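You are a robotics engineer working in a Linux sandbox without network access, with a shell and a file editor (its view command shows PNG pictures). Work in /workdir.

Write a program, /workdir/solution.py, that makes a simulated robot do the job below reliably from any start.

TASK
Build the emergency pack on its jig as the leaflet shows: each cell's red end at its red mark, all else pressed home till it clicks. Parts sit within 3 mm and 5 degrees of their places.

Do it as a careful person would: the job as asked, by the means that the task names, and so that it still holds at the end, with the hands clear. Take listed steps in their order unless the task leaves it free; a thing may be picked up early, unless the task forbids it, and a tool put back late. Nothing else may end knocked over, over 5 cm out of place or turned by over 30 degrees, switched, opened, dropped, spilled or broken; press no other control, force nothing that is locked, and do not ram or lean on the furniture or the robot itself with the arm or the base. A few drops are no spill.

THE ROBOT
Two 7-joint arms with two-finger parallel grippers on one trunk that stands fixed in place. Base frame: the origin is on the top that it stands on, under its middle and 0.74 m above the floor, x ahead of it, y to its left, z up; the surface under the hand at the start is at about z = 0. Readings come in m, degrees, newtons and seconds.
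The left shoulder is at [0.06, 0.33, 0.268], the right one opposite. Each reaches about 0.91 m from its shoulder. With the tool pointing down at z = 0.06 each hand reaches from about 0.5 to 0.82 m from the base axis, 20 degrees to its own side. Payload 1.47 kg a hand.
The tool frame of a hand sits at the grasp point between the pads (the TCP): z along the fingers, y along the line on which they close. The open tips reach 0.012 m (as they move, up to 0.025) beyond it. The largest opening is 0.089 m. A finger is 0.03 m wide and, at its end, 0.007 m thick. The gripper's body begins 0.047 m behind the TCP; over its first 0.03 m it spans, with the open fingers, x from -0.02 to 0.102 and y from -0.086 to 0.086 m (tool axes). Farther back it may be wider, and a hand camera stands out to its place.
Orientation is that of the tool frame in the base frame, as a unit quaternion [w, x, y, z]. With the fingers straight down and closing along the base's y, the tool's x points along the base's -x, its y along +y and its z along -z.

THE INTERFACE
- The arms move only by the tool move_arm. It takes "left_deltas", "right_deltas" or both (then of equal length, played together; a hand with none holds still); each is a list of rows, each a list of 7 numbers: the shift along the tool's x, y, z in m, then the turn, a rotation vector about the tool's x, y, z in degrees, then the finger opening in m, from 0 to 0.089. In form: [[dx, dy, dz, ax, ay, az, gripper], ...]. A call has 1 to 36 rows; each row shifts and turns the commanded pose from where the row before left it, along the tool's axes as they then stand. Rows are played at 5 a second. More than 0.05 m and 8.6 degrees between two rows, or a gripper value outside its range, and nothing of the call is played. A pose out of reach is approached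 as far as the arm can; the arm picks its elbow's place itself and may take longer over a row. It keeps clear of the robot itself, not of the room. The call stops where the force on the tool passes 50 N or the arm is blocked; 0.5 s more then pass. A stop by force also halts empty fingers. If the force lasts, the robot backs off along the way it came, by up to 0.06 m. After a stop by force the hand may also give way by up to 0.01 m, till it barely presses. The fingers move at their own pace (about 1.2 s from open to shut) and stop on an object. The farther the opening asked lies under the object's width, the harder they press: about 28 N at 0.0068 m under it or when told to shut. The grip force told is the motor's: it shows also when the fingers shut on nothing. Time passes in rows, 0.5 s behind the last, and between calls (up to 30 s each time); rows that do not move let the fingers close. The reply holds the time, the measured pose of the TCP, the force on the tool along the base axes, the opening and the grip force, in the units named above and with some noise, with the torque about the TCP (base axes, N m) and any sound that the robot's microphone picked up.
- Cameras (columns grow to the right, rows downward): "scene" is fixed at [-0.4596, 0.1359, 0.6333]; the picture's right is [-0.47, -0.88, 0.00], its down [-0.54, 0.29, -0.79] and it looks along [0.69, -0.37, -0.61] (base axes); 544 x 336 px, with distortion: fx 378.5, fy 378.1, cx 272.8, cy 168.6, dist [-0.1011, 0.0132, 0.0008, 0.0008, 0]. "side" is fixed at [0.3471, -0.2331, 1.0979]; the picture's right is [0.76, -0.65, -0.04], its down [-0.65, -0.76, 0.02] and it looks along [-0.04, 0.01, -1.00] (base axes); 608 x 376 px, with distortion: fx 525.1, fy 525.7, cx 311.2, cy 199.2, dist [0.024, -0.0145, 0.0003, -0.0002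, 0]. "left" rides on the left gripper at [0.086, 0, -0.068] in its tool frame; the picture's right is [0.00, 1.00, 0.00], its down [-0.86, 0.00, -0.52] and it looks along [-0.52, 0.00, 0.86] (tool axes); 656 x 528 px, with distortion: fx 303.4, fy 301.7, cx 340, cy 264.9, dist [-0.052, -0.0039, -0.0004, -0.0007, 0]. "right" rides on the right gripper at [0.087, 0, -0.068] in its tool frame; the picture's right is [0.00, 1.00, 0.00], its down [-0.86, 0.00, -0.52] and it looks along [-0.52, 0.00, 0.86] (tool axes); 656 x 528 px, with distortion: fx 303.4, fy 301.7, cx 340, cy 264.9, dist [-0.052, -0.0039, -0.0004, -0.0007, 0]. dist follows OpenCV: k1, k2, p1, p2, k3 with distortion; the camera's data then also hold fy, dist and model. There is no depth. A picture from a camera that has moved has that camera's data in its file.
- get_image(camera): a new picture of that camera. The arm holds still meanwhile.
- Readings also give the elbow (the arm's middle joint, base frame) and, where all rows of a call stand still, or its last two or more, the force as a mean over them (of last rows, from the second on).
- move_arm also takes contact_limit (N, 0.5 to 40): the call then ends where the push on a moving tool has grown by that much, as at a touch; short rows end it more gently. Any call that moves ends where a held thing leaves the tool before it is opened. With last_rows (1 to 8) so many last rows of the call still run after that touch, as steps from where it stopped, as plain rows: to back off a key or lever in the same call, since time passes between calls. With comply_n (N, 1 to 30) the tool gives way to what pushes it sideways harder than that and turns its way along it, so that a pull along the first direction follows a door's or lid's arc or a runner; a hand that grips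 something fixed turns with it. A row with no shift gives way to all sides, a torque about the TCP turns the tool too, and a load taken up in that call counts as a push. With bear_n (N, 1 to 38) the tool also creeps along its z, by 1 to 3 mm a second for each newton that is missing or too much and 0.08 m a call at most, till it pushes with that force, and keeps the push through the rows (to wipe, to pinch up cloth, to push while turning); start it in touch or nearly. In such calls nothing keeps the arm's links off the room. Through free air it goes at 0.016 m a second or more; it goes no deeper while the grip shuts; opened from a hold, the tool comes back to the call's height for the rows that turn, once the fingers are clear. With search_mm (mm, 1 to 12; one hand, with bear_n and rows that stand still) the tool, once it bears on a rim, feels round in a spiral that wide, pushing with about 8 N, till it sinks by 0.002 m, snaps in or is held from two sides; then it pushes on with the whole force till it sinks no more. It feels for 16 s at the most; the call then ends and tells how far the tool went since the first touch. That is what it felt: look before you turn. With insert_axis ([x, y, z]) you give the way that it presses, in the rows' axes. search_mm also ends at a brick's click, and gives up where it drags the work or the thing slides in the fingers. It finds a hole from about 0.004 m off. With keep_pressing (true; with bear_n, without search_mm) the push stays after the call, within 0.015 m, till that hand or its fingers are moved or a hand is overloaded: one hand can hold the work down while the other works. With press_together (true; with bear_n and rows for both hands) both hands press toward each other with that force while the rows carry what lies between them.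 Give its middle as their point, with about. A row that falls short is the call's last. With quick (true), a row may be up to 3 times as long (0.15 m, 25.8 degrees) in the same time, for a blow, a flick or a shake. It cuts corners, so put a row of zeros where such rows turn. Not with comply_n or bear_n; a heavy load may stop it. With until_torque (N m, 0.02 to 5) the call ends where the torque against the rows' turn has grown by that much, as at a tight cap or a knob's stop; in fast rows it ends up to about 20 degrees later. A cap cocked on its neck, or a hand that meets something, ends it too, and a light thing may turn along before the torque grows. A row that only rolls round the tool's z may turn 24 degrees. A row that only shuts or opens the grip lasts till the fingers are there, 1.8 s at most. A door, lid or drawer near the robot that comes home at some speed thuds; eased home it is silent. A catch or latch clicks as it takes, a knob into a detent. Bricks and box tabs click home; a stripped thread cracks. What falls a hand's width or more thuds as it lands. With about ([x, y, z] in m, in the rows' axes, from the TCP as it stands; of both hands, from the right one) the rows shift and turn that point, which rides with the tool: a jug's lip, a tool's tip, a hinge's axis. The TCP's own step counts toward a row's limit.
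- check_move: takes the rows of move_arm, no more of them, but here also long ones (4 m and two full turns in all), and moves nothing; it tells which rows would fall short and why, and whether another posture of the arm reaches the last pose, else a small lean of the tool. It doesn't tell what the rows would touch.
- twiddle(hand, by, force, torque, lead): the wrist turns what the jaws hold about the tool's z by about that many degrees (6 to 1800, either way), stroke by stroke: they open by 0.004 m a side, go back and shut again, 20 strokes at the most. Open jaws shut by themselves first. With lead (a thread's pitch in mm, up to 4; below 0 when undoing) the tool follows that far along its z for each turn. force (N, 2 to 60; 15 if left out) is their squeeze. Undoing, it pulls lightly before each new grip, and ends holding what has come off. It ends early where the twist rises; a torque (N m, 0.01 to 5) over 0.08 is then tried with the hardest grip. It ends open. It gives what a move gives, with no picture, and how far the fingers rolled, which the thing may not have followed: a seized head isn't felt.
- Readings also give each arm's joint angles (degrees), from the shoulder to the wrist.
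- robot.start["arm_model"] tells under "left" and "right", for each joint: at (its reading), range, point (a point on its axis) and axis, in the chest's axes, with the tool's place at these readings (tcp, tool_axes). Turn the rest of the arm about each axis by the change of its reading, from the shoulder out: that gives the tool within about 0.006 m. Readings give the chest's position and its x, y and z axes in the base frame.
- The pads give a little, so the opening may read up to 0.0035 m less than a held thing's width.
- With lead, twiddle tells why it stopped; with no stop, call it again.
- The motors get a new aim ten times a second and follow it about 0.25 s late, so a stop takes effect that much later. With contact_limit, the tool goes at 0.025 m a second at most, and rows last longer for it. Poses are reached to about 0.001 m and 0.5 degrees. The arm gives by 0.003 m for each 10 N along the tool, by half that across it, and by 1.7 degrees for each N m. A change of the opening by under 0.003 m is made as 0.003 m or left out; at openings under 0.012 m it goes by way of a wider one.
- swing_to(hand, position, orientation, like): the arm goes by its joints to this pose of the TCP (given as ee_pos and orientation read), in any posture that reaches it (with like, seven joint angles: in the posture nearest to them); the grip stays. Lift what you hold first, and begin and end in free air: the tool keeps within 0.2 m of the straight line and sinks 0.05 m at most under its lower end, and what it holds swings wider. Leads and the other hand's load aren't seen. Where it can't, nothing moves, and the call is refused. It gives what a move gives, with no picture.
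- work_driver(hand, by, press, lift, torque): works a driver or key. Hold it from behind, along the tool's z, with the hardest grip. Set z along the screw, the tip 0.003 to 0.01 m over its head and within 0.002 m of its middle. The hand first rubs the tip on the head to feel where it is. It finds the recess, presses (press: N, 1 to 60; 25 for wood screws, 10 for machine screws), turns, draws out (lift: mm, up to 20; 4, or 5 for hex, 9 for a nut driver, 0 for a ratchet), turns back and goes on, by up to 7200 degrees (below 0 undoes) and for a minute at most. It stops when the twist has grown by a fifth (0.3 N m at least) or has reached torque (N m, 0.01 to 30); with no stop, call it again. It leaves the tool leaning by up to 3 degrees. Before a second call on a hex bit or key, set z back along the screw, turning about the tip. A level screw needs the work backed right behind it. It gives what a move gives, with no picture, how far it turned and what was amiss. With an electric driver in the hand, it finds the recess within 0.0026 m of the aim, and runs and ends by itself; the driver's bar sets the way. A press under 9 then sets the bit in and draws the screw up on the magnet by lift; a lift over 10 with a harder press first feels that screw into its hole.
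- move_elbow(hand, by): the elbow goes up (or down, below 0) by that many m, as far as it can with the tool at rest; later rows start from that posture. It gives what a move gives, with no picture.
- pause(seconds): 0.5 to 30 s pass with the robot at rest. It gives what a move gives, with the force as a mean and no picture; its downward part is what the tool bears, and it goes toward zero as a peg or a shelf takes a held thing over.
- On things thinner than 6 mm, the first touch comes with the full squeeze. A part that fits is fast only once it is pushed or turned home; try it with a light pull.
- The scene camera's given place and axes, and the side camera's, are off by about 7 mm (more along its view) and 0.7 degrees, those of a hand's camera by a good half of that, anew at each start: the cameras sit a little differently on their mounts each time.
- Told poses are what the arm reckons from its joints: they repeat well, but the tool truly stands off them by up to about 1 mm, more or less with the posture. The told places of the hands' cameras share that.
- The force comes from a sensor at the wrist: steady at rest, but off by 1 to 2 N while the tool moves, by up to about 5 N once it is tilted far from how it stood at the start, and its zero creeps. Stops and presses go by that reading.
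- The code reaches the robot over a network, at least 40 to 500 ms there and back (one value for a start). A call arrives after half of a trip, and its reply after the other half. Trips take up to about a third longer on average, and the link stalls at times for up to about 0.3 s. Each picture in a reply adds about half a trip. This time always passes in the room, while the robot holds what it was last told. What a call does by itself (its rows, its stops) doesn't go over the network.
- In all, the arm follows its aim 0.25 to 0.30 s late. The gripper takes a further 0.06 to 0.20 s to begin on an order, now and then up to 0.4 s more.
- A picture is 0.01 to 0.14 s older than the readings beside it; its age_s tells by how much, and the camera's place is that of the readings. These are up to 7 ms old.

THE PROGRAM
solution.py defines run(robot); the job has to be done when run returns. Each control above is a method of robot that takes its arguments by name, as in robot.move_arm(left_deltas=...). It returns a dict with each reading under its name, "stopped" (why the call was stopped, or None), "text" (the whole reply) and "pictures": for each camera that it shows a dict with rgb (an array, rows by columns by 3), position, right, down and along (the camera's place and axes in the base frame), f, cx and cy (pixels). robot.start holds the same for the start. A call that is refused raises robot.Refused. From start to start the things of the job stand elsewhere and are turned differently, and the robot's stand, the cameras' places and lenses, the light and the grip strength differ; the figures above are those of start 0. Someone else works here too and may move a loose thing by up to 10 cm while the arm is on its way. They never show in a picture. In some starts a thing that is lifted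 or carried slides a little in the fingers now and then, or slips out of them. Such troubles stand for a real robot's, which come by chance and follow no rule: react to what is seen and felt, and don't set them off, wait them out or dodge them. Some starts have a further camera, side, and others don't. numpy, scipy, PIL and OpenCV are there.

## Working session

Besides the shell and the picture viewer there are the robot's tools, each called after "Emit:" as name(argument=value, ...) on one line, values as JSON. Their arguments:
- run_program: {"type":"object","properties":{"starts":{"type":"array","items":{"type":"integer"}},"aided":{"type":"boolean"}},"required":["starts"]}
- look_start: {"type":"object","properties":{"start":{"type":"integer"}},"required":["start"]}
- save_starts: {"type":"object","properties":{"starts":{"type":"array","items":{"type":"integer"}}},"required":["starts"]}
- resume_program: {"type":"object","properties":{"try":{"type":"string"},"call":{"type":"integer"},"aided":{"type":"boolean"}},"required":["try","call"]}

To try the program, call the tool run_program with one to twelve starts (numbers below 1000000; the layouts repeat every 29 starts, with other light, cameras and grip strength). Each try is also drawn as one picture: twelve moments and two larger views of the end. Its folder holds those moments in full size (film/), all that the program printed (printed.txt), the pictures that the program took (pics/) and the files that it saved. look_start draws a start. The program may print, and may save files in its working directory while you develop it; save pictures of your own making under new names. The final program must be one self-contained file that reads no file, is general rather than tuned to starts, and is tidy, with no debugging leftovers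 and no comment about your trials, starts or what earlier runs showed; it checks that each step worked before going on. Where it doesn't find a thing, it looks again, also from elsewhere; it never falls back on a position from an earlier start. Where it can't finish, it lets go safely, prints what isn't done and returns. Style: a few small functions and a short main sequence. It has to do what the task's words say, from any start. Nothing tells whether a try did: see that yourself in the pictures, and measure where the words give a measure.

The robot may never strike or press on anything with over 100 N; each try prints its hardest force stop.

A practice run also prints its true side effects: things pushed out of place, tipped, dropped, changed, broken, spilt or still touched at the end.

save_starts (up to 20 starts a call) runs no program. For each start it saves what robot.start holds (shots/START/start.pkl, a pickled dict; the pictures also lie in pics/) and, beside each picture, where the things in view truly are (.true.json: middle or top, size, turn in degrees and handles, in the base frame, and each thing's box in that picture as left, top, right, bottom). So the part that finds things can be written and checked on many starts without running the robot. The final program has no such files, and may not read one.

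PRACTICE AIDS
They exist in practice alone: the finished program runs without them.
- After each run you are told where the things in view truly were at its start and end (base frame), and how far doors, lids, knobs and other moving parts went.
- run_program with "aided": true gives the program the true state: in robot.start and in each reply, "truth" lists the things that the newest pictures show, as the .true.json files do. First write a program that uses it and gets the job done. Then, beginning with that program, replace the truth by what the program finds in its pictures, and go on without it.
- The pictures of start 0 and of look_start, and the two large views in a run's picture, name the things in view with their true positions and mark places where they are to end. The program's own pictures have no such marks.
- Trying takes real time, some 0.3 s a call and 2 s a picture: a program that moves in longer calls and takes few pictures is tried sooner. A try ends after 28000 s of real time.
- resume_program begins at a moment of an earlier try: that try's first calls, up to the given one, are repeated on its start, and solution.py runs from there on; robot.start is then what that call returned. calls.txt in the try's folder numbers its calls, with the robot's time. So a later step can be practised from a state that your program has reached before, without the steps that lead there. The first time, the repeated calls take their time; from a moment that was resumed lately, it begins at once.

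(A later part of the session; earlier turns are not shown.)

Emit:
run_program(starts=[15], aided=true)

```text
start 15: the program ran to its end; ended at 69 s after 90 calls; force stops 0; side effects: none; picture: runs/023_start15/film.png
truly, at the start (base frame, m): white pack case middle [0.228, 0.219, 0.008], turned 64.0 degrees; charger board middle [0.416, 0.363, 0.01], turned -123.0 degrees; yellow cell middle [0.237, -0.09, 0.015], turned -95.0 degrees; yellow cell middle [0.232, -0.138, 0.015], turned -95.0 degrees; yellow cell middle [0.228, -0.186, 0.015], turned -95.0 degrees; blue relay middle [0.439, 0.502, 0.009], turned 10.0 degrees; red fuse middle [0.439, 0.063, 0.006], turned 175.0 degrees; orange mains terminal middle [0.439, 0.545, 0.007], turned -109.0 degrees; green lamp terminal middle [0.322, 0.422, 0.007], turned -143.0 degrees; cord grip middle [0.475, 0.203, 0.006], turned 65.0 degrees; cord grip middle [0.491, 0.284, 0.006], turned -13.0 degrees; long pack lid middle [0.425, -0.186, 0.015], turned -76.0 degrees; grey terminal cover middle [0.383, -0.341, 0.015], turned -139.0 degrees; red test button middle [0.174, 0.003, 0.007], turned -29.0 degrees; green charge lens middle [0.488, 0.103, 0.007], turned -65.0 degrees; emergency pack leaflet middle [0.622, 0.142, 0.133], turned -95.0 degrees
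truly, at the end (base frame, m): white pack case middle [0.228, 0.219, 0.008], turned 64.0 degrees; charger board middle [0.416, 0.363, 0.01], turned -123.0 degrees; yellow cell middle [0.237, -0.09, 0.015], turned -95.0 degrees; yellow cell middle [0.232, -0.138, 0.015], turned -95.0 degrees; yellow cell middle [0.228, -0.186, 0.015], turned -95.0 degrees; blue relay middle [0.439, 0.502, 0.009], turned 10.0 degrees; red fuse middle [0.439, 0.063, 0.006], turned 175.0 degrees; orange mains terminal middle [0.439, 0.545, 0.007], turned -109.0 degrees; green lamp terminal middle [0.322, 0.422, 0.007], turned -143.0 degrees; cord grip middle [0.475, 0.203, 0.006], turned 65.0 degrees; cord grip middle [0.491, 0.284, 0.006], turned -13.0 degrees; long pack lid middle [0.425, -0.186, 0.015], turned -76.0 degrees; grey terminal cover middle [0.383, -0.341, 0.015], turned -139.0 degrees; red test button middle [0.174, 0.003, 0.007], turned -29.0 degrees; green charge lens middle [0.488, 0.103, 0.007], turned -65.0 degrees; emergency pack leaflet middle [0.622, 0.142, 0.133], turned -95.0 degrees
calls 90 t 63.2 cpu 2
```

```bash
cd /workdir; cat runs/023*/log.txt | cut -c1-200 | sed 's/np.float64//'
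```

```text
[0] leaflet 1.16 [1.13, 0.16]
[6]     r 1 [0. 0. 0.]  z 200.4 e [-0.   0.4 -0.4] F [0.1 0.1 0. ] w 29.6 0.0 
[8] right (-20, -85, 0, 0.03) ((0.307), '1', "the arm would meet the robot's body")
[9] right (-20, -85, 0, 0.15) ((0.236), '10', 'the arm would meet the other arm')
[10] right (-20, -85, 25, 0.03) ((0.314), '1', "the arm would meet the robot's body")
[11] right (-20, -85, 50, 0.03) ((0.314), '1', "the arm would meet the robot's body")
[12] right (-20, -60, 0, 0.03) ((0.174), '18', 'the arm would meet the other arm')
[13] right (-20, -60, 0, 0.15) ((0.239), '10', 'the arm would meet the other arm')
[14] right (-20, -60, 25, 0.03) ((0.128), '23', "the arm would meet the robot's body")
[15] right (-20, -60, 50, 0.03) ((0.095), '28', "the arm would meet the robot's body")
[16] right (-20, -35, 0, 0.03) ((0.178), '13', "the arm would meet the robot's body")
[17] right (-20, -35, 0, 0.15) ((0.201), '11', 'the arm would meet the other arm')
[18] right (-20, -35, 25, 0.03) ((0.133), '19', "the arm would meet the robot's body")
[19] right (-20, -35, 50, 0.03) ((0.1), '23', "the arm would meet the robot's body")
[21] right (-70, -85, 0, 0.03) ((0.307), '1', "the arm would meet the robot's body")
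[22] right (-70, -85, 0, 0.15) ((0.172), '18', 'the arm would meet the other arm')
[23] right (-70, -85, 25, 0.03) ((0.314), '1', "the arm would meet the robot's body")
[24] right (-70, -85, 50, 0.03) ((0.314), '1', "the arm would meet the robot's body")
[25] right (-70, -60, 0, 0.03) ((0.174), '18', "the arm would meet the robot's body")
[26] right (-70, -60, 0, 0.15) ((0.191), '15', 'the arm would meet the other arm')
[27] right (-70, -60, 25, 0.03) ((0.128), '23', "the arm would meet the robot's body")
[28] right (-70, -60, 50, 0.03) ((0.095), '28', "the arm would meet the robot's body")
[29] right (-70, -35, 0, 0.03) ((0.18), '13', 'the arm would meet the other arm')
[30] right (-70, -35, 0, 0.15) ((0.236), '6', 'the arm would meet the other arm')
[31] right (-70, -35, 25, 0.03) ((0.133), '19', "the arm would meet the robot's body")
[32] right (-70, -35, 50, 0.03) ((0.1), '23', "the arm would meet the robot's body")
[34] right (-115, -85, 0, 0.03) ((0.307), '1', "the arm would meet the robot's body")
[35] right (-115, -85, 0, 0.15) ((0.174), '18', 'the arm would meet the other arm')
[36] right (-115, -85, 25, 0.03) ((0.314), '1', "the arm would meet the robot's body")
[37] right (-115, -85, 50, 0.03) ((0.314), '1', "the arm would meet the robot's body")
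[38] right (-115, -60, 0, 0.03) ((0.174), '18', "the arm would meet the robot's body")
[39] right (-115, -60, 0, 0.15) ((0.166), '19', 'the arm would meet the other arm')
[40] right (-115, -60, 25, 0.03) ((0.128), '23', "the arm would meet the robot's body")
[41] right (-115, -60, 50, 0.03) ((0.095), '28', "the arm would meet the robot's body")
[42] right (-115, -35, 0, 0.03) ((0.178), '13', "the arm would meet the robot's body")
[43] right (-115, -35, 0, 0.15) ((0.179), '13', 'the arm would meet the other arm')
[44] right (-115, -35, 25, 0.03) ((0.133), '19', "the arm would meet the robot's body")
[45] right (-115, -35, 50, 0.03) ((0.1), '23', "the arm would meet the robot's body")
[47] right (-160, -85, 0, 0.03) ((0.307), '1', "the arm would meet the robot's body")
[48] right (-160, -85, 0, 0.15) ((0.177), '17', 'the arm would meet the other arm')
[49] right (-160, -85, 25, 0.03) ((0.314), '1', "the arm would meet the robot's body")
[50] right (-160, -85, 50, 0.03) ((0.314), '1', "the arm would meet the robot's body")
[51] right (-160, -60, 0, 0.03) ((0.174), '18', "the arm would meet the robot's body")
[52] right (-160, -60, 0, 0.15) ((0.177), '17', 'the arm would meet the other arm')
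[53] right (-160, -60, 25, 0.03) ((0.128), '23', "the arm would meet the robot's body")
[54] right (-160, -60, 50, 0.03) ((0.095), '28', "the arm would meet the robot's body")
[55] right (-160, -35, 0, 0.03) ((0.178), '13', "the arm would meet the robot's body")
[56] right (-160, -35, 0, 0.15) ((0.172), '14', 'the arm would meet the other arm')
[57] right (-160, -35, 25, 0.03) ((0.133), '19', "the arm would meet the robot's body")
[58] right (-160, -35, 50, 0.03) ((0.1), '23', "the arm would meet the robot's body")
[63]     l 1 [0. 0. 0.]  z 200.2 e [-0.3 -0.7 -0.2] F [ 0.  -0.2  0.2] w 30.0 0.0 
[64] left ('own, camera under', 20, 0) ((0.097), '27', "the arm would meet the robot's body")
[65] left ('own, camera under', 20, 30) ((0.104), '26', "the arm would meet the robot's body")
[66] left ('own, camera under', 30, 0) ((0.092), '28', "the arm would meet the robot's body")
[67] left ('own, camera under', 30, 30) ((0.102), '27', "the arm would meet the robot's body")
[68] left ('own, camera under', 40, 0) ((0.091), '28', "the arm would meet the robot's body")
[69] left ('own, camera under', 40, 30) ((0.101), '27', "the arm would meet the robot's body")
[70] left ('own, camera under', 50, 0) ((0.09), '28', "the arm would meet the robot's body")
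[71] left ('own, camera under', 50, 30) ((0.103), '26', "the arm would meet the robot's body")
[72] left ('own, camera under', 60, 0) ((0.092), '28', "the arm would meet the robot's body")
[73] left ('own, camera under', 60, 30) ((0.103), '26', "the arm would meet the robot's body")
[76] left ('own', 20, 0) ((0.148), '21', "the arm would meet the robot's body")
[77] left ('own', 20, 30) ((0.135), '22', "the arm would meet the robot's body")
[78] left ('own', 20, 60) ((0.125), '24', "the arm would meet the robot's body")
[79] left ('own', 30, 0) ((0.124), '24', "the arm would meet the robot's body")
[80] left ('own', 30, 30) ((0.121), '24', "the arm would meet the robot's body")
[81] left ('own', 30, 60) ((0.118), '25', "the arm would meet the robot's body")
[82] left ('own', 40, 0) ((0.104), '26', "the arm would meet the robot's body")
[83] left ('own', 40, 30) ((0.107), '26', "the arm would meet the robot's body")
[84] left ('own', 40, 60) ((0.11), '26', "the arm would meet the robot's body")
[85] left ('own', 50, 0) ((0.089), '28', "the arm would meet the robot's body")
[86] left ('own', 50, 30) ((0.102), '27', "the arm would meet the robot's body")
[87] left ('own', 50, 60) ((0.108), '26', "the arm would meet the robot's body")
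[88] left ('own', 60, 0) ((0.091), '28', "the arm would meet the robot's body")
[89] left ('own', 60, 30) ((0.103), '27', "the arm would meet the robot's body")
[90] left ('own', 60, 60) ((0.107), '26', "the arm would meet the robot's body")
[90] END t 63.2 cpu 1.76
```

```bash
cd /workdir; ls; wc -l src/* dev/*; cat src/a_geom.py src/c_kin.py
```

```text
dev
lay.py
pics
r
runs
shots
solution.py
src
start0
view
    80 src/a_geom.py
   103 src/b1_shape.py
   199 src/b2_see.py
   124 src/b3_parts.py
   139 src/b4_find.py
   149 src/c_kin.py
   206 src/d_arm.py
   292 src/e_bench.py
   128 src/f_plan.py
   269 src/g_work.py
    71 dev/base.py
    20 dev/build.py
    23 dev/cam.py
    61 dev/dims.py
     7 dev/ed.py
    13 dev/explore.py
    35 dev/explore2.py
   158 dev/hooks.py
    37 dev/kin.py
    70 dev/lib.py
   140 dev/m1.pkl
    45 dev/m1.py
    21 dev/m2.py
    37 dev/m3.py
    19 dev/mont.py
    10 dev/nolog.py
    42 dev/plantest.py
    33 dev/probe.py
    35 dev/refit.py
     1 dev/truth25.py
    19 dev/why.py
    35 dev/why2.py
    30 dev/x1.py
  2651 total
"""Builds the emergency pack on its jig, in the order of the leaflet.

Every part is found and measured with the hand cameras against a model of its shape. A part that lies
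on its side or out of good reach is first stood up or moved to a free spot. It is then taken from
above, lined up with its seat in one picture, pressed till it clicks and looked at once more.
Poses are 4 x 4 matrices in the base frame, in metres; the shapes of the parts are in millimetres.
"""
import collections
import contextlib
import functools
import itertools

import cv2
import numpy as np
from scipy.spatial import ConvexHull
from scipy.spatial.transform import Rotation

MM = 1e-3


class Trouble(Exception):
    """A step did not work out."""


# ---------------------------------------------------------------- poses

def shift(x=0., y=0., z=0.):
    T = np.eye(4)
    T[:3, 3] = x, y, z
    return T


def turn(x=0., y=0., z=0.):
    """The rotation by a rotation vector in degrees."""
    T = np.eye(4)
    T[:3, :3] = cv2.Rodrigues(np.radians([x, y, z]))[0]
    return T


def inverse(T):
    return np.linalg.inv(T)


def moved(T, points):
    return np.asarray(points) @ T[:3, :3].T + T[:3, 3]


def rotation_vector(T):
    return Rotation.from_matrix(T[:3, :3]).as_rotvec(degrees=True)


def gap(A, B):
    """How far two poses are apart: metres and degrees."""
    D = inverse(A) @ B
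    return np.linalg.norm(D[:3, 3]), np.linalg.norm(rotation_vector(D))


def heading(v):
    return np.degrees(np.arctan2(v[1], v[0]))


def down(yaw=0., pitch=0.):
    """The tool pointing down, its camera facing along yaw; pitch swings the fingers that way."""
    return turn(z=yaw) @ turn(y=180 - pitch)


def raised(T, height):
    return shift(z=height) @ T


def spun(T, point, x=0., y=0., yaw=0.):
    """A pose turned about the upright through a point, and shifted along the bench."""
    return shift(point[0] + x, point[1] + y) @ turn(z=yaw) @ shift(-point[0], -point[1]) @ T


def nudge(x):
    """A small change of pose: millimetres and degrees."""
    return shift(*np.multiply(x[:3], MM)) @ turn(*x[3:6])


# ---------------------------------------------------------------- kinematics and clearance

class Chain:
    """The kinematics of one arm, for many postures at once."""

    def __init__(self, model, chest):
        self.at, self.limits = np.radians(model['at']), np.radians(model['range'])
        self.points = np.array(model['point']) + chest
        self.axes = np.array(model['axis']) / np.linalg.norm(model['axis'], axis=1)[:, None]
        self.skews = np.array([np.cross(np.eye(3), a) for a in self.axes])
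        self.tcp = np.array(model['tcp']) + chest
        self.tool = Rotation.from_matrix(np.transpose(model['tool_axes'])).as_matrix()
        self.foot, self.sense = self.points[0, :2], np.sign(self.axes[0, 2])

    def forward(self, q):
        """Tool poses, joint places and joint axes."""
        angles = np.atleast_2d(q) - self.at
        R, t, places, axes = np.eye(3), np.zeros((len(angles), 3)), [], []
        for a, point, axis, K in zip(angles.T[..., None, None], self.points, self.axes, self.skews):
            places.append(R @ point + t)
            R = R @ (np.eye(3) + np.sin(a) * K + (1 - np.cos(a)) * (K @ K))
            axes.append(R @ axis)
            t = places[-1] - R @ point
        T = np.tile(np.eye(4), (len(angles), 1, 1))
        T[:, :3, :3], T[:, :3, 3] = R @ self.tool, R @ self.tcp + t
        return T, np.stack(places, 1), np.stack(axes, 1)

    def plain_posture(self, T):
        """A first guess for each pose, with the elbow up."""
        azimuth = np.arctan2(*(T[:, :2, 3] - .25 * T[:, :2, 2] - self.foot).T[::-1])
        roll = (np.arctan2(-T[:, 0, 1], T[:, 1, 1]) - azimuth) % (2 * np.pi) - np.pi
        q = np.tile(np.radians([0, 10, 0, 120, 0, 50, 0]), (len(T), 1))
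        q[:, 0], q[:, 6] = self.sense * azimuth, -self.sense * roll
        return q

    def solve(self, T, near=None):
        """Joint angles for the poses T, and which of them are reached."""
        T = np.reshape(T, (-1, 4, 4))
        q = self.plain_posture(T) if near is None else np.zeros((len(T), 7)) + near
        for step in range(40 if near is None else 14):
            now, places, axes = self.forward(q)
            twist = Rotation.from_matrix(T[:, :3, :3] @ now[:, :3, :3].transpose(0, 2, 1)).as_rotvec()
            error = np.c_[T[:, :3, 3] - now[:, :3, 3], .2 * twist]
            J = np.concatenate([np.cross(axes, now[:, None, :3, 3] - places), .2 * axes], 2)
            weight, aim = np.zeros_like(q), np.clip(q, -2.5, 2.5)
            if near is None and step < 32:
                weight[:, 2], aim[:, 2], weight[:, 6] = 1e-5, 0, 1e-4 * (abs(q[:, 6]) > 2.5)
            H = J @ J.transpose(0, 2, 1) + np.eye(7) * (weight[:, None] + (1e-3 if step < 6 else 3e-5))
            dq = np.linalg.solve(H, J @ error[..., None] + (weight * (aim - q))[..., None])[..., 0]
            dq /= np.maximum(1, abs(dq).max(1) / .3)[:, None]
            q = np.clip(q + dq, self.limits[:, 0] + .05, self.limits[:, 1] - .05)
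        return q, np.linalg.norm(error, axis=1) < 3e-4

    def strain(self, q):
        """How awkward postures are: a twisted elbow, and joints near their ends."""
        room = np.minimum(q - self.limits[:, 0], self.limits[:, 1] - q)
        wanted = np.radians([20, 20, 20, 12, 20, 20, 40])
        return (np.maximum(0, 1 - room / wanted) ** 2).sum(1) * 3 + q[:, 2] ** 2 + np.maximum(0, .8 - q[:, 3]) * 2


def tip_reach(opening):
    """How far the fingertips stand beyond the TCP at an opening."""
    return np.sqrt(.05 ** 2 - (opening / 2 - .011) ** 2) - .0253


def hand_balls(opening):
    """The hand as balls (x, y, z, radius) in the tool frame."""
    half, tip = opening / 2 / MM, tip_reach(opening) / MM
    side = [(x, half + y, tip - z, 0) for x in (-15, -7.5, 0, 7.5, 15) for y in (0, 6.5) for z in (0, 9, 18, 28)]
    side += [(x, half + 11.5, tip - z, 0) for x in (-7, 7) for z in (7, 17, 27)]
    side += [(0, half + 9, tip - 46, 15), (0, half + 24, tip - 60, 14), (0, 41 + .72 * half, -42 - .55 * half, 15),
             (0, 30, -66, 28), (0, 22, -100, 34), (-44, 7, -90, 17), (-44, 7, -107, 17)]
    middle = [(0, 0, -66, 27), (0, 0, -135, 44), (0, 10, -170, 47), (0, 0, -215, 44), (0, 0, -255, 44),
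              (95, 0, -81, 20), (72, 0, -99, 10), (52, 0, -112, 10)]
    return np.array(side + [(x, -y, z, r) for x, y, z, r in side] + middle) * MM


@functools.cache
def hand_kind(millimetres):
    """The hand as its camera sees it: the pads exactly, the rest generously."""
    half, tip = millimetres / 2, tip_reach(millimetres * MM) / MM
    pad = [(x * side, half + y, tip - z) for side in (-1, 1) for y in (0, 6.5) for x, z in ((13, 0), (15, 2), (15, 39))]
    links = [(x * side, y, z) for side in (-1, 1) for x, y, z in (
        (9, half + 5, tip - 6), (9, half + 13, tip - 6), (17, half + 1, tip - 36), (17, half + 24, tip - 36),
        (17, half - 8, tip - 55), (22, 0, -50), (22, 62 + .72 * half, -45))]
    pieces = [(colour, np.multiply(points, (1, side, 1))) for colour, points in (('black', pad), ('hidden', links))
              for side in (-1, 1)]
    return Kind('hand', 'black', [box('hidden', (-30, 34), (-70, 70), (-130, -44)), *pieces])


def arm_balls(places):
    """The arm as balls, from its joint places: (postures, balls, 4)."""
    links = [(0, 2, (.5, .75, 1), .065), (3, 5, (0, .2, .4, .6, .8, 1), .065), (5, 6, (.5,), .05)]
    return np.stack([np.c_[places[:, a] + s * (places[:, b] - places[:, a]), np.full(len(places), r)]
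                     for a, b, steps, r in links for s in steps], 1)


Block = collections.namedtuple('Block', 'into half rounding middle extent')


def block(T, half, rounding=0.):
    """An obstacle: a box of these half sizes at T, grown by a radius."""
    return Block(inverse(T), np.array(half, float), rounding, T[:3, 3], abs(T[:3, :3]) @ half + rounding)


TOP = block(shift(z=-1), (5, 5, 1))
CLUTTER = block(shift(z=-.975), (5, 5, 1))  # the layer in which a part may lie unseen


def balls_at(points):
    """Points as single balls without a radius."""
    return np.pad(np.reshape(points, (-1, 1, 3)), ((0, 0), (0, 0), (0, 1)))


def clearance(balls, blocks, ample=.04):
    """The least distance between the balls of each posture and the obstacles, as far as it is under ample."""
    least = np.full(len(balls), ample)
    low, high = (balls[..., :3] - balls[..., 3:]).min(1) - ample, (balls[..., :3] + balls[..., 3:]).max(1) + ample
    for into, half, rounding, middle, extent in blocks:
        near = ((low < middle + extent) & (high > middle - extent)).all(1)
        if near.any():
            d = abs(moved(into, balls[near, :, :3])) - half
            distance = np.linalg.norm(np.maximum(d, 0), axis=2) + np.minimum(d.max(2), 0)
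            least[near] = np.minimum(least[near], (distance - balls[near, :, 3]).min(1) - rounding)
    return least


def blocked(eye, rays, blocks):
    """Which unit rays from a point meet an obstacle."""
    met = np.zeros(len(rays), bool)
    for into, half, rounding, *_ in blocks:
        start = moved(into, eye)
        if half.any():
            met |= crosses(start, rays @ into[:3, :3].T, -half - rounding, half + rounding)
        else:
            met |= -rays @ start > np.sqrt(max(start @ start - rounding ** 2, 0))
    return met


def stand_blocks(feet):
    """The robot's fixed pieces: the camera pole and the feet of the arms."""
    blocks = [block(shift(z=.02), (0, 0, .02), .057), block(shift(-.02, 0, .1), (.085, .018, .005), .009),
              block(shift(-.077, 0, .1), (0, 0, 0), .043), block(shift(-.08, 0, .41) @ turn(y=-14), (0, 0, .32), .022)]
    for x, y in feet:
        blocks += [block(shift(x, y, 0), (0, 0, 0), .066), block(shift(x, y, .11), (0, 0, .11), .05),
                   block(shift(x - .07, y, .04), (.02, .015, .01), .01), block(shift(x, y, .28), (0, 0, .02), .1)]
    return blocks
```

```bash
cd /workdir; cat src/d_arm.py src/e_bench.py
```

```text
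# ---------------------------------------------------------------- the arms

OPEN = .089


class Arm:
    """One arm with its gripper and camera. While it holds a thing, held is that thing's pose in the tool frame."""

    def __init__(self, robot, name, bench):
        self.robot, self.name, self.bench = robot, name, bench
        self.chain = Chain(robot.start['arm_model'][name], np.array(robot.start['chest position']))
        self.opening, self.rest, self.correction, self.clicked = OPEN, None, np.eye(4), False
        self.load = self.held = self.holding = None
        self.read(robot.start)
        self.aim = self.pose
        self.mount = inverse(self.pose) @ Picture(robot.start['pictures'][name]).told

    def read(self, reply):
        w, x, y, z = reply[self.name + '_orientation']
        self.pose = shift(*reply[self.name + '_ee_pos'])
        self.pose[:3, :3] = Rotation.from_quat([x, y, z, w]).as_matrix()
        self.q = np.radians(reply[self.name + '_joint angles'])
        self.force, self.width = np.array(reply[self.name + '_ft_force']), reply[self.name + '_opening']
        self.clicked |= any(sound in str(reply.get('heard')) for sound in ('snap', 'click'))
        return reply

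    def check_load(self):
        if self.load and self.width < self.holding - 4 * MM:
            thing, self.load = self.load, None
            thing.pose = shift(*(self.pose @ self.held)[:2, 3]) @ thing.kind.rests[0]
            self.bench.loose.append(thing)
            raise Trouble(f'the {thing.kind.name} slipped out of the fingers')

    def above(self, tool):
        return self.pose[2, 3] - tool[2, 3]

    @property
    def other(self):
        return next(arm for arm in self.bench.arms if arm is not self)

    @property
    def parked(self):
        return abs(self.q - self.rest).max() < .3

    def picture(self):
        picture = Picture(self.robot.get_image(camera=self.name)['pictures'][self.name], self.correction)
        self.pose = picture.told @ inverse(self.mount)
        self.bench.dress(picture, self)
        log_picture(self, picture)  #dev
        return picture

    def balls(self, q, opening, points=np.zeros((0, 3))):
        """The hand, with further points in its frame, and the links as balls in the base frame, for each posture."""
        T, places, _ = self.chain.forward(q)
        hand = np.r_[hand_balls(opening), np.c_[points, np.zeros(len(points))]]
        centres = hand[:, :3] @ T[:, :3, :3].transpose(0, 2, 1) + T[:, None, :3, 3]
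        hand = np.concatenate([centres, np.broadcast_to(hand[:, 3:], centres.shape[:2] + (1,))], 2)
        return hand, arm_balls(places)

    def blocks(self, q):
        """The arm in a posture as obstacles."""
        balls = np.concatenate(self.balls(q, self.opening), 1)[0]
        return [block(shift(*ball[:3]), (0, 0, 0), ball[3] + .01) for ball in balls if ball[3] > .014]

    def room(self, q, blocks, opening, points=np.zeros((0, 3))):
        """The clearance of postures from the obstacles and from the arm's own upper part."""
        hand, links = self.balls(q, opening, points)
        own = np.linalg.norm(hand[:, :, None, :3] - links[:, None, :3, :3], axis=3) - hand[:, :, 3:] - .055
        return np.minimum(own.min((1, 2)), clearance(np.concatenate([hand, links[:, 2:]], 1), blocks))

    def costs(self, poses, opening, things, lift=0., margin=0.):
        """Postures this high over tool poses, and how awkward each pose is: infinitely, if it cannot be taken.

        After failures the costs are shuffled a little, so that the next attempt goes another way.
        """
        low, ok = self.chain.solve(poses)
        q, cost = low.copy(), np.full(len(low), np.inf)
        if lift and ok.any():
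            q[ok], ok[ok.copy()] = self.chain.solve(raised(np.asarray(poses)[ok], lift), low[ok])
        if ok.any():
            blocks = self.bench.fixed + self.other.blocks(self.other.rest)
            fixed = np.min([self.room(each[ok], blocks, opening) for each in ([low, q] if lift else [q])], 0)
            near = self.room(low[ok], [TOP] + [thing.block() for thing in things], opening)
            tight = 1.5 * np.maximum(0, 1 - fixed / .04) ** 2 + .3 * np.maximum(0, 1 - near / .006)
            cost[ok] = np.where((fixed > .006) & (near > margin), self.chain.strain(low[ok]) + tight, np.inf)
        luck = np.random.default_rng(self.bench.failures).random(len(q)) * min(self.bench.failures, 3) / 2
        return q, cost + luck + .3 * self.parked

    def waypoints(self, ends):
        """Postures for a swing to go by: with the hand drawn back from either end, then folded ones at random."""
        for q, T in zip(ends, self.chain.forward(ends)[0]):
            outward = np.r_[T[:2, 3] - self.chain.foot, .1]
            ways = np.array([(0, 0, 1), -T[:3, 2], outward / np.linalg.norm(outward)])
            postures, ok = self.chain.solve([shift(*way * far) @ T for far in (.05, .12) for way in ways], q)
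            yield from postures[ok]
        random = np.random.default_rng(self.bench.failures)
        for spread in np.linspace(0, 1, 100):
            q = ends[0] + (ends[1] - ends[0]) * random.choice([0, 1, random.random()], 7)
            shoulder, elbow = np.radians([-15, 125]) + spread * random.uniform(-.6, .6, 2)
            yield np.array([np.clip(q[0] + q[2] + spread * random.uniform(-.9, .9), -3, 3), shoulder, 0, elbow, 0,
                            np.pi - elbow - shoulder, q[6]])

    def route(self, goal):
        """Postures that lead to the goal posture through free air, or None. Paths are grown from both ends."""
        blocks = [CLUTTER, *self.bench.fixed, *self.other.blocks(self.other.q), *[t.block() for t in self.bench.things]]
        points = moved(self.held, self.load.kind.shape.frame(count=7)) if self.load else np.zeros((0, 3))
        ends = np.array([self.q, goal])
        least = self.room(ends, blocks, self.opening, points) - .003

        def advance(a, b):
            q = np.linspace(a, b, int(abs(b - a).max() / .06) + 2)
            wanted = np.minimum(.025, (least + .015 * abs(q[:, None] - ends).max(2)).min(1))
            free = self.room(q, blocks, self.opening, points) > wanted
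            return b if free.all() else q[max(0, free.argmin() - 3)]

        def grow(tree, q):
            path = min(tree, key=lambda path: np.linalg.norm((path[-1] - q)[:6]) + .05 * len(path))
            path = [*path, advance(path[-1], q)]
            if abs(path[-1] - path[-2]).max() > .05:
                tree.append(path)
            return path

        def shortened(path):
            skip = next((i for i in range(len(path) - 1, 1, -1) if advance(path[0], path[i]) is path[i]), 1)
            return [path[skip], *shortened(path[skip:])] if len(path) > 1 else []

        trees = [[ends[0]]], [[ends[1]]]
        for q in itertools.chain([goal], self.waypoints(ends)):
            for side in (1, -1):
                path = grow(trees[::side][0], q)
                rest = grow(trees[::side][1], path[-1])
                if rest[-1] is path[-1]:
                    return shortened((path + rest[-2::-1])[::side])
        return None

    def swing(self, goal):
        """Goes by the joints to a posture, once the other arm is out of the way."""
        if goal is not self.rest:
            self.other.park()
        path = self.route(goal)
        if path is None:
            raise Trouble(f'the {self.name} arm has no free way')
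        for station in path:
            for q in np.linspace(self.q, station, int(abs(station - self.q)[0] / 1.1) + 2)[1:]:
                if abs(q - self.q).max() > .002:
                    self.swing_once(q)

    def swing_once(self, q):
        T = self.chain.forward(q)[0][0]
        x, y, z, w = Rotation.from_matrix(T[:3, :3]).as_quat().tolist()
        try:
            reply = self.read(self.robot.swing_to(hand=self.name, position=T[:3, 3].tolist(), orientation=[w, x, y, z],
                                                  like=np.degrees(q).tolist()))
        except self.robot.Refused as refusal:
            log('REFUSED', refusal, np.degrees(self.q), np.degrees(q))  #dev
            if abs(q - self.q).max() < .25:
                raise Trouble(f'the {self.name} arm was refused: {refusal}')
            self.swing_once((self.q + q) / 2)
            return self.swing_once(q)
        self.aim = self.pose if reply['stopped'] else T
        log_swing(self, q, reply)  #dev
        self.check_load()
        if reply['stopped']:
            raise Trouble(f'the {self.name} arm was stopped: {reply["stopped"]}')

    def park(self):
        if not self.parked:
            self.swing(self.rest)

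    def play(self, rows, **options):
        reply = self.read(self.robot.move_arm(**{self.name + '_deltas': rows}, **options))
        for row in rows:
            self.aim = self.aim @ shift(*row[:3]) @ turn(*row[3:6])
        log_move(self, rows, options, reply)  #dev
        if reply['stopped'] or 'bear_n' in options:
            self.aim = self.pose
        self.check_load()
        return reply

    def line(self, goal, step=.015, **options):
        """Goes straight to a pose, in rows of about this length."""
        far, angle = gap(self.aim, goal)
        count = min(36, int(max(far / step, angle / 4)) + 1)
        twist = rotation_vector(inverse(self.aim) @ goal) / count
        way = (goal[:3, 3] - self.aim[:3, 3]) / count
        return self.play([[*((self.aim @ turn(*twist * i))[:3, :3].T @ way).tolist(), *twist.tolist(), self.opening]
                          for i in range(count)], **options)

    def rise(self, height, **options):
        return self.line(raised(self.aim, height), **options)

    def stay(self, rows=1, **options):
        return self.play([[0, 0, 0, 0, 0, 0, self.opening]] * rows, **options)

    def bear(self, force, rows=8, **options):
        """Presses straight down with a force, giving way sideways."""
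        axis = -self.pose[2, :3]
        return self.play([[*(axis * .05 * MM).tolist(), 0, 0, 0, self.opening]] * rows, bear_n=force, comply_n=2,
                         insert_axis=axis.tolist(), **options)

    def grip(self, opening):
        if opening != self.opening:
            self.opening = float(opening)
            self.stay()


# ---------------------------------------------------------------- the bench

BENCH = np.array([.64, .43])  # half sizes; the jig is in the middle, partitions stand beyond its +x and +y
SQUARE = .01


def viewpoints(target, distance, pitches):
    """Tool poses all round a target that have it in the free middle of the hand camera's picture."""
    aim = np.array([.0865, 0, -.068]) + distance * np.array([-.36, 0, .93])
    return np.array([shift(*target) @ down(yaw, pitch) @ shift(*-aim) for yaw in range(0, 360, 20) for pitch in pitches])


class Bench:
    """What is known of the bench: the jig, the leaflet, the parts, and which squares have been seen, and seen bare."""

    def __init__(self, robot):
        self.robot, self.arms = robot, [Arm(robot, name, self) for name in ('left', 'right')]
        self.stand = stand_blocks([arm.chain.foot for arm in self.arms])
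        self.jig = self.leaflet = None
        self.loose, self.seated, self.doubts, self.failures = [], [], [], 0
        self.grid = np.stack(np.meshgrid(*[np.arange(SQUARE / 2 - half, half, SQUARE) for half in BENCH], [0]), -1)[:, :, 0]
        self.seen, self.bare = np.zeros((2, *self.grid.shape[:2]), bool)

    @property
    def things(self):
        return [self.jig, *self.seated, *self.loose]

    @property
    def wanted(self):
        return [kind for kind in KINDS if any(kind is step.kind for step in STEPS[len(self.seated):])]

    def parent(self, step):
        return next(thing for thing in (self.jig, *self.seated) if thing.kind is step.parent)

    @property
    def squares(self):
        return moved(self.jig.pose, self.grid)

    def under(self, blocks, margin):
        """Which squares lie within a margin of these obstacles."""
        return clearance(balls_at(self.squares), blocks).reshape(self.bare.shape) < margin

    def footprint(self, thing):
        """The squares that become bare when a thing is taken away; a cell leaves its rack behind."""
        return self.under([] if thing.kind is CELL else [thing.block()], .015)

    @property
    def tall(self):
        """What stands up from the bench: the robot's stand and the leaflet with its prop."""
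        if self.leaflet is None:
            return self.stand
        sheet, foot = self.leaflet.pose, self.leaflet.pose @ inverse(LEAN)
        return self.stand + [block(sheet @ shift(0, .163, -.035), (.21, .163, .035), .008),
                             block(foot @ shift(0, .165, .09), (.21, .03, .09), .008)]

    @property
    def fixed(self):
        return self.tall + [block(self.jig.pose @ shift(x=BENCH[0] + 1), (1, 5, 5), .02),
                            block(self.jig.pose @ shift(y=BENCH[1] + 1), (5, 1, 5), .02)]

    def dress(self, picture, taker=None):
        """Tells a picture what is in view, and hides the robot, the leaflet and the room in it."""
        if taker:
            tool = inverse(taker.mount @ taker.correction)
            picture.riders = {Thing(hand_kind(round(taker.width / MM)), taker.pose): tool}
            if taker.load:
                picture.riders[taker.load] = tool @ taker.held
        picture.scene = [self.leaflet, self.jig, *self.seated] if self.leaflet else []
        blocks = [*self.tall]
        for arm in self.arms:
            links = arm.balls(arm.q, arm.opening)[1][0]
            blocks += [block(shift(*b[:3]), (0, 0, 0), b[3]) for b in links] if arm is taker else arm.blocks(arm.q)

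        def covered(rays):
            mask = blocked(picture.eye, rays, blocks) | (rays[:, 2] > -.1)
            for thing, local in picture.riders.items():
                mask |= thing.kind.shape.hit(local, rays @ picture.camera[:3, :3])[1] >= 0
            if self.leaflet:
                ground = picture.eye - rays * picture.eye[2] / np.minimum(rays[:, 2:], -.1)
                mask |= (abs(moved(inverse(self.jig.pose), ground)[:, :2]) > BENCH - .01).any(1)
            return mask

        picture.hide(covered)

    def find_jig(self):
        """Finds the jig, and the leaflet behind it, which tells the jig's ends apart."""
        shots = self.robot.start['pictures']
        for attempt in range(5):
            pictures = [Picture(data) for data in shots.values()]
            for name, picture in zip(shots, pictures):
                self.dress(picture, next((arm for arm in self.arms if arm.name == name), None))
            jigs = [jig for picture in pictures for jig in candidates(picture, JIG, []) if jig.score > .6]
            if jigs:
                self.jig = max(jigs, key=lambda jig: jig.score - .2 * jig.distance)
                if self.find_leaflet(pictures):
                    return
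            for arm in self.arms:
                arm.line(raised(arm.pose, .02) @ turn(z=-35 * np.sign(arm.q[6]) * arm.chain.sense), contact_limit=8)
            shots = {name: self.robot.get_image(camera=name)['pictures'][name] for name in shots}
        raise Trouble('the jig and the leaflet were not found')

    def find_leaflet(self, pictures):
        sheet = np.random.default_rng(0).uniform((-.26, -.05, 0), (.26, .376, 0), (400, 3))
        on_it = np.where((abs(sheet - LEAFLET.shape.middle) < LEAFLET.shape.size / 2)[:, :2].all(1), 1, -1)
        paper = np.zeros(len(COLOURS))
        paper[[CODE['grey'], CODE['bench'], CODE['wall']]] = .5, -1, -1

        def rate(poses):
            points = (poses @ LEAN)[:, None, :3, 3] + sheet @ (poses @ LEAN)[:, :3, :3].transpose(0, 2, 1)
            return sum(paper[picture.colour_at(picture.project(points))] @ on_it for picture in pictures) / len(sheet)

        behind = planar(*np.meshgrid(np.arange(-.2, .21, .03), np.arange(.05, .28, .025), (-8, 0, 8)))
        sides = [self.jig.pose, self.jig.pose @ turn(z=180)]
        (pose, score), side = max(((climb(rate, side @ behind, .02, 5), side) for side in sides), key=lambda s: s[0][1])
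        log('leaflet', score, [float(round(climb(rate, side @ behind, .02)[1], 2)) for side in sides])  #dev
        if score > .3:
            leaflet = Thing(LEAFLET, pose @ LEAN)
            leaflet.pose = settle(leaflet, pictures, (8, 5), (5, 5, 0, 0, 0, 2))[0]
            self.jig.pose, self.leaflet = side, leaflet
        return self.leaflet is not None

    def make_room(self):
        """Folds each arm into a posture, turned away from the work, in which it waits."""
        for arm in self.arms:
            q = np.tile(np.radians([0, -22, 0, 108, 0, 94, 0]), (67, 1))
            q[:, 0] = np.radians(np.arange(-165, 166, 5))
            hands = arm.chain.forward(q)[0][:, :2, 3]
            work, mate = (np.linalg.norm(hands - spot, axis=1) for spot in (self.jig.pose[:2, 3], arm.other.chain.foot))
            free = arm.room(q, self.fixed, OPEN) > .035
            sector = np.cumsum(~free)
            free &= sector == sector[np.argmin(work + ~free)]
            worth = np.minimum(work, .55) + np.minimum(mate, .8) - .05 * abs(q[:, 0] - q[work.argmin(), 0])
            arm.rest = q[np.argmax(worth + 9 * free)]
        with contextlib.suppress(Trouble):
            self.arms[1].park()
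        for arm in self.arms:
            arm.park()

    def look(self, target, distance, arms=None, pitches=(25, 0, -20), wish=lambda sights: 0):
        """Takes a hand camera to where it sees the target; wish is the cost of each direction from the target."""
        for farther, leans in (((1, 1.35), pitches), ((1, 1.5, 2.2), (40, 20, -10, -35, -50, -60))):
            poses = np.concatenate([viewpoints(target, distance * factor, leans) for factor in farther])
            for arm, posture in self.best_views(target, poses, distance, arms or self.arms, wish)[:4]:
                arm.other.park()
                if arm.route(posture) is not None:
                    arm.grip(OPEN)
                    arm.swing(posture)
                    return arm, arm.picture()
        raise Trouble('no camera can get a view of the place')

    def best_views(self, target, poses, distance, arms, wish):
        """The arms and postures that take these tool poses with a free sight of the target, the best first."""
        sights = poses[:, :3, :3] @ self.arms[0].mount[:3, 3] + poses[:, :3, 3] - target
        lines = target + sights[:, None] * np.linspace(.1, 1, 10)[:, None]
        hidden = clearance(np.concatenate([lines, 0 * lines[..., :1]], 2), self.tall) < 0
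        lengths = np.linalg.norm(sights, axis=1)
        options = []
        for arm in arms:
            q, cost = arm.costs(poses, OPEN, self.things, margin=.01)
            cost += wish(sights / lengths[:, None]) + 3 * (lengths / distance - 1) + 9 * hidden
            cost += .12 * abs(q - arm.q).max(1)
            options += [(c, arm, posture) for c, posture in zip(cost, q) if c < 9]
        return [option[1:] for option in sorted(options, key=lambda option: option[0])]

    def calibrate(self):
        """Finds how the hand cameras sit on their mounts, and the jig's exact place, from views all round the jig."""
        views = []
        for index, arm in enumerate(self.arms):
            for along, way, pitch in ((-.09, 90, -10), (.09, 90, 20), (.03, 180, 0), (0, 270, 20), (-.03, 0, 10)):
                side = self.jig.pose[:3, :3] @ turn(z=way)[:3, 0]
                with contextlib.suppress(Trouble):
                    views.append((index, self.look(moved(self.jig.pose, (along, 0, 0)), .23, [arm], (pitch, 0, 35),
                                                   lambda sights: 2 - 4 * sights @ side)[1]))
        pictures = [picture for _, picture in views]
        self.jig.pose = settle(self.jig, pictures, (40, 30, 20), (20, 20, 0, 0, 0, 4))[0]

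        def sights(x):
            return [inverse(picture.told @ nudge(x[6 + 6 * index:])) @ self.jig.pose @ nudge(x) for index, picture in views]

        x, support = adjust([(picture, self.jig) for picture in pictures], sights,
                            (5, 5, 0, 0, 0, 2, *2 * (4, 4, 4, .5, .5, .5)), (16, 10, 5, 3, 2))
        log('calibrated', x, support)  #dev
        if support < .4:
            raise Trouble('the cameras could not be checked against the jig')
        self.jig.pose = self.jig.pose @ nudge(x)
        for index, picture in views:
            self.arms[index].correction = nudge(x[6 + 6 * index:])
            picture.camera = picture.told @ self.arms[index].correction
        pose, support = settle(self.leaflet, pictures, (30, 20, 10, 4), (15, 15, 0, 0, 0, 4))
        log('leaflet', inverse(self.leaflet.pose @ inverse(LEAN)) @ pose[:, 3] * 1e3, support)  #dev
        if support > .25:
            self.leaflet.pose = pose
        for picture in pictures:
            self.update(picture)

    def update(self, picture):
        """Takes in the loose parts that a picture shows, and forgets those that it shows to be gone."""
        squares = self.squares
        colours = picture.colour_at(picture.project(squares))
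        near = np.linalg.norm(squares - picture.eye, axis=2) < .5
        self.seen |= near & (colours != CODE['hidden'])
        self.bare |= near & (colours == CODE['bench'])
        for thing in list(self.loose):
            colours = picture.colour_at(picture.project(moved(thing.pose, thing.kind.shape.skin[0])))
            if np.mean(colours == CODE['bench']) > .7 and np.linalg.norm(thing.middle - picture.eye) < .4:
                self.loose.remove(thing)
        for thing in detect(picture, self.wanted, [self.jig, *self.seated]):
            rivals = [other for other in self.loose if overlap(thing, other)]
            if all(thing.merit > other.merit for other in rivals):
                self.loose = [other for other in self.loose if other not in rivals] + [thing]
        log_things(self)  #dev

    def explore(self, near):
        """Looks at a stretch of the bench near a point that has not been seen yet, if there is one."""
        squares = self.squares
        feet = np.min([np.linalg.norm(squares[..., :2] - arm.chain.foot, axis=2) for arm in self.arms], 0)
        unseen = ~self.seen & (feet < .9) & ~self.under(self.tall, .015) & (abs(self.grid[..., :2]) < BENCH - .02).all(2)
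        worth = cv2.blur(unseen.astype(float), (21, 21)) * unseen
        if worth.max() < .02:
            return False
        target = squares[np.unravel_index(np.argmax(worth * np.exp(-np.linalg.norm(squares - near, axis=2) / .15)), feet.shape)]
        self.seen |= np.linalg.norm(squares - target, axis=2) < .04
        with contextlib.suppress(Trouble):
            self.update(self.look(target, .3, pitches=(10, -5, -20))[1])
        return True

    def openness(self, spots, points, thing):
        """How far the points, taken to each of the spots, stay from anything but bare bench and this thing."""
        free = self.bare | self.footprint(thing)
        free &= ~self.under([other.block() for other in self.things if other is not thing] + self.tall, .006)
        distance = (cv2.distanceTransform(np.pad(free, 1).astype(np.uint8), cv2.DIST_L2, 5) - .5) * SQUARE
        local = inverse(self.jig.pose) @ spots
        places = points @ local[:, :2, :3].transpose(0, 2, 1) + local[:, None, :2, 3]
        return sample(distance, (places + BENCH) / SQUARE + .5).min(1)

    def suspects(self, kind):
        """The loose things that may be of a kind, the likeliest first; small ones are easily mistaken from afar."""
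        return sorted((thing for thing in self.loose if thing.kind is kind or kind.small and thing.kind.small
                       and not thing.sure and FAMILY[thing.kind.mark] == FAMILY[kind.mark]),
                      key=lambda thing: -thing.score - (thing.kind is kind) - thing.sure)

    def survey(self):
        """Looks over the bench until there is something for each step."""
        for _ in range(10):
            alikes = [(kind.small and FAMILY[kind.mark]) or kind.name for kind, _, _ in STEPS]
            found = [(t.kind.small and FAMILY[t.kind.mark]) or t.kind.name for t in self.loose if t.score > .65]
            if all(found.count(key) >= alikes.count(key) for key in alikes) or not self.explore(self.jig.middle):
                return

    def close_look(self, thing):
        """A picture of a thing from near by; of a small one aslant, so that its sides show."""
        return self.look(thing.middle, .09 + .4 * thing.kind.shape.size.max(), pitches=(25, 5, -20),
                         wish=lambda sights: thing.kind.small * 5 * np.maximum(0, sights[:, 2] - .7))[1]

    def examine(self, thing):
        """Looks closely at a thing until it is clear what it is and how it lies; None if it is not there."""
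        expected, picture = thing, self.close_look(thing)
        self.loose.remove(thing)
        self.update(picture)
        near = [other for other in self.suspects(thing.kind) if np.linalg.norm(other.middle - thing.middle) < .02]
        if not near:
            return None
        thing, pictures = near[0], [picture]
        if thing.kind.small:
            kinds = [kind for kind in self.wanted if kind.small and FAMILY[kind.mark] == FAMILY[thing.kind.mark]]
            while True:
                best, second, *_ = guesses = identify(kinds, pictures, thing.middle, expected)
                log_guesses(guesses)  #dev
                if best.score > second.score + .15 or len(pictures) == 3:
                    break
                pictures.append(self.look(best.middle, .1, wish=lambda sights: 3 - 4 * np.max(
                    [-sights @ guess.pose[:3, 2] for guess in (best, second)], 0))[1])
            thing.kind, thing.pose = best.kind, best.pose
        thing.sure = True
        return thing

    def find(self, kind):
        """A loose part of a kind, freshly examined."""
        last, rounds = self.jig.middle, 0
        for _ in range(40):
            suspects = self.suspects(kind)
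            if suspects:
                last, thing = suspects[0].middle, self.examine(suspects[0])
                if thing and thing.kind is kind:
                    return thing
            elif not rounds or not self.explore(last):
                if rounds == 2:
                    break
                self.seen[:], rounds = False, rounds + 1
        raise Trouble(f'no {kind.name} was found')
```

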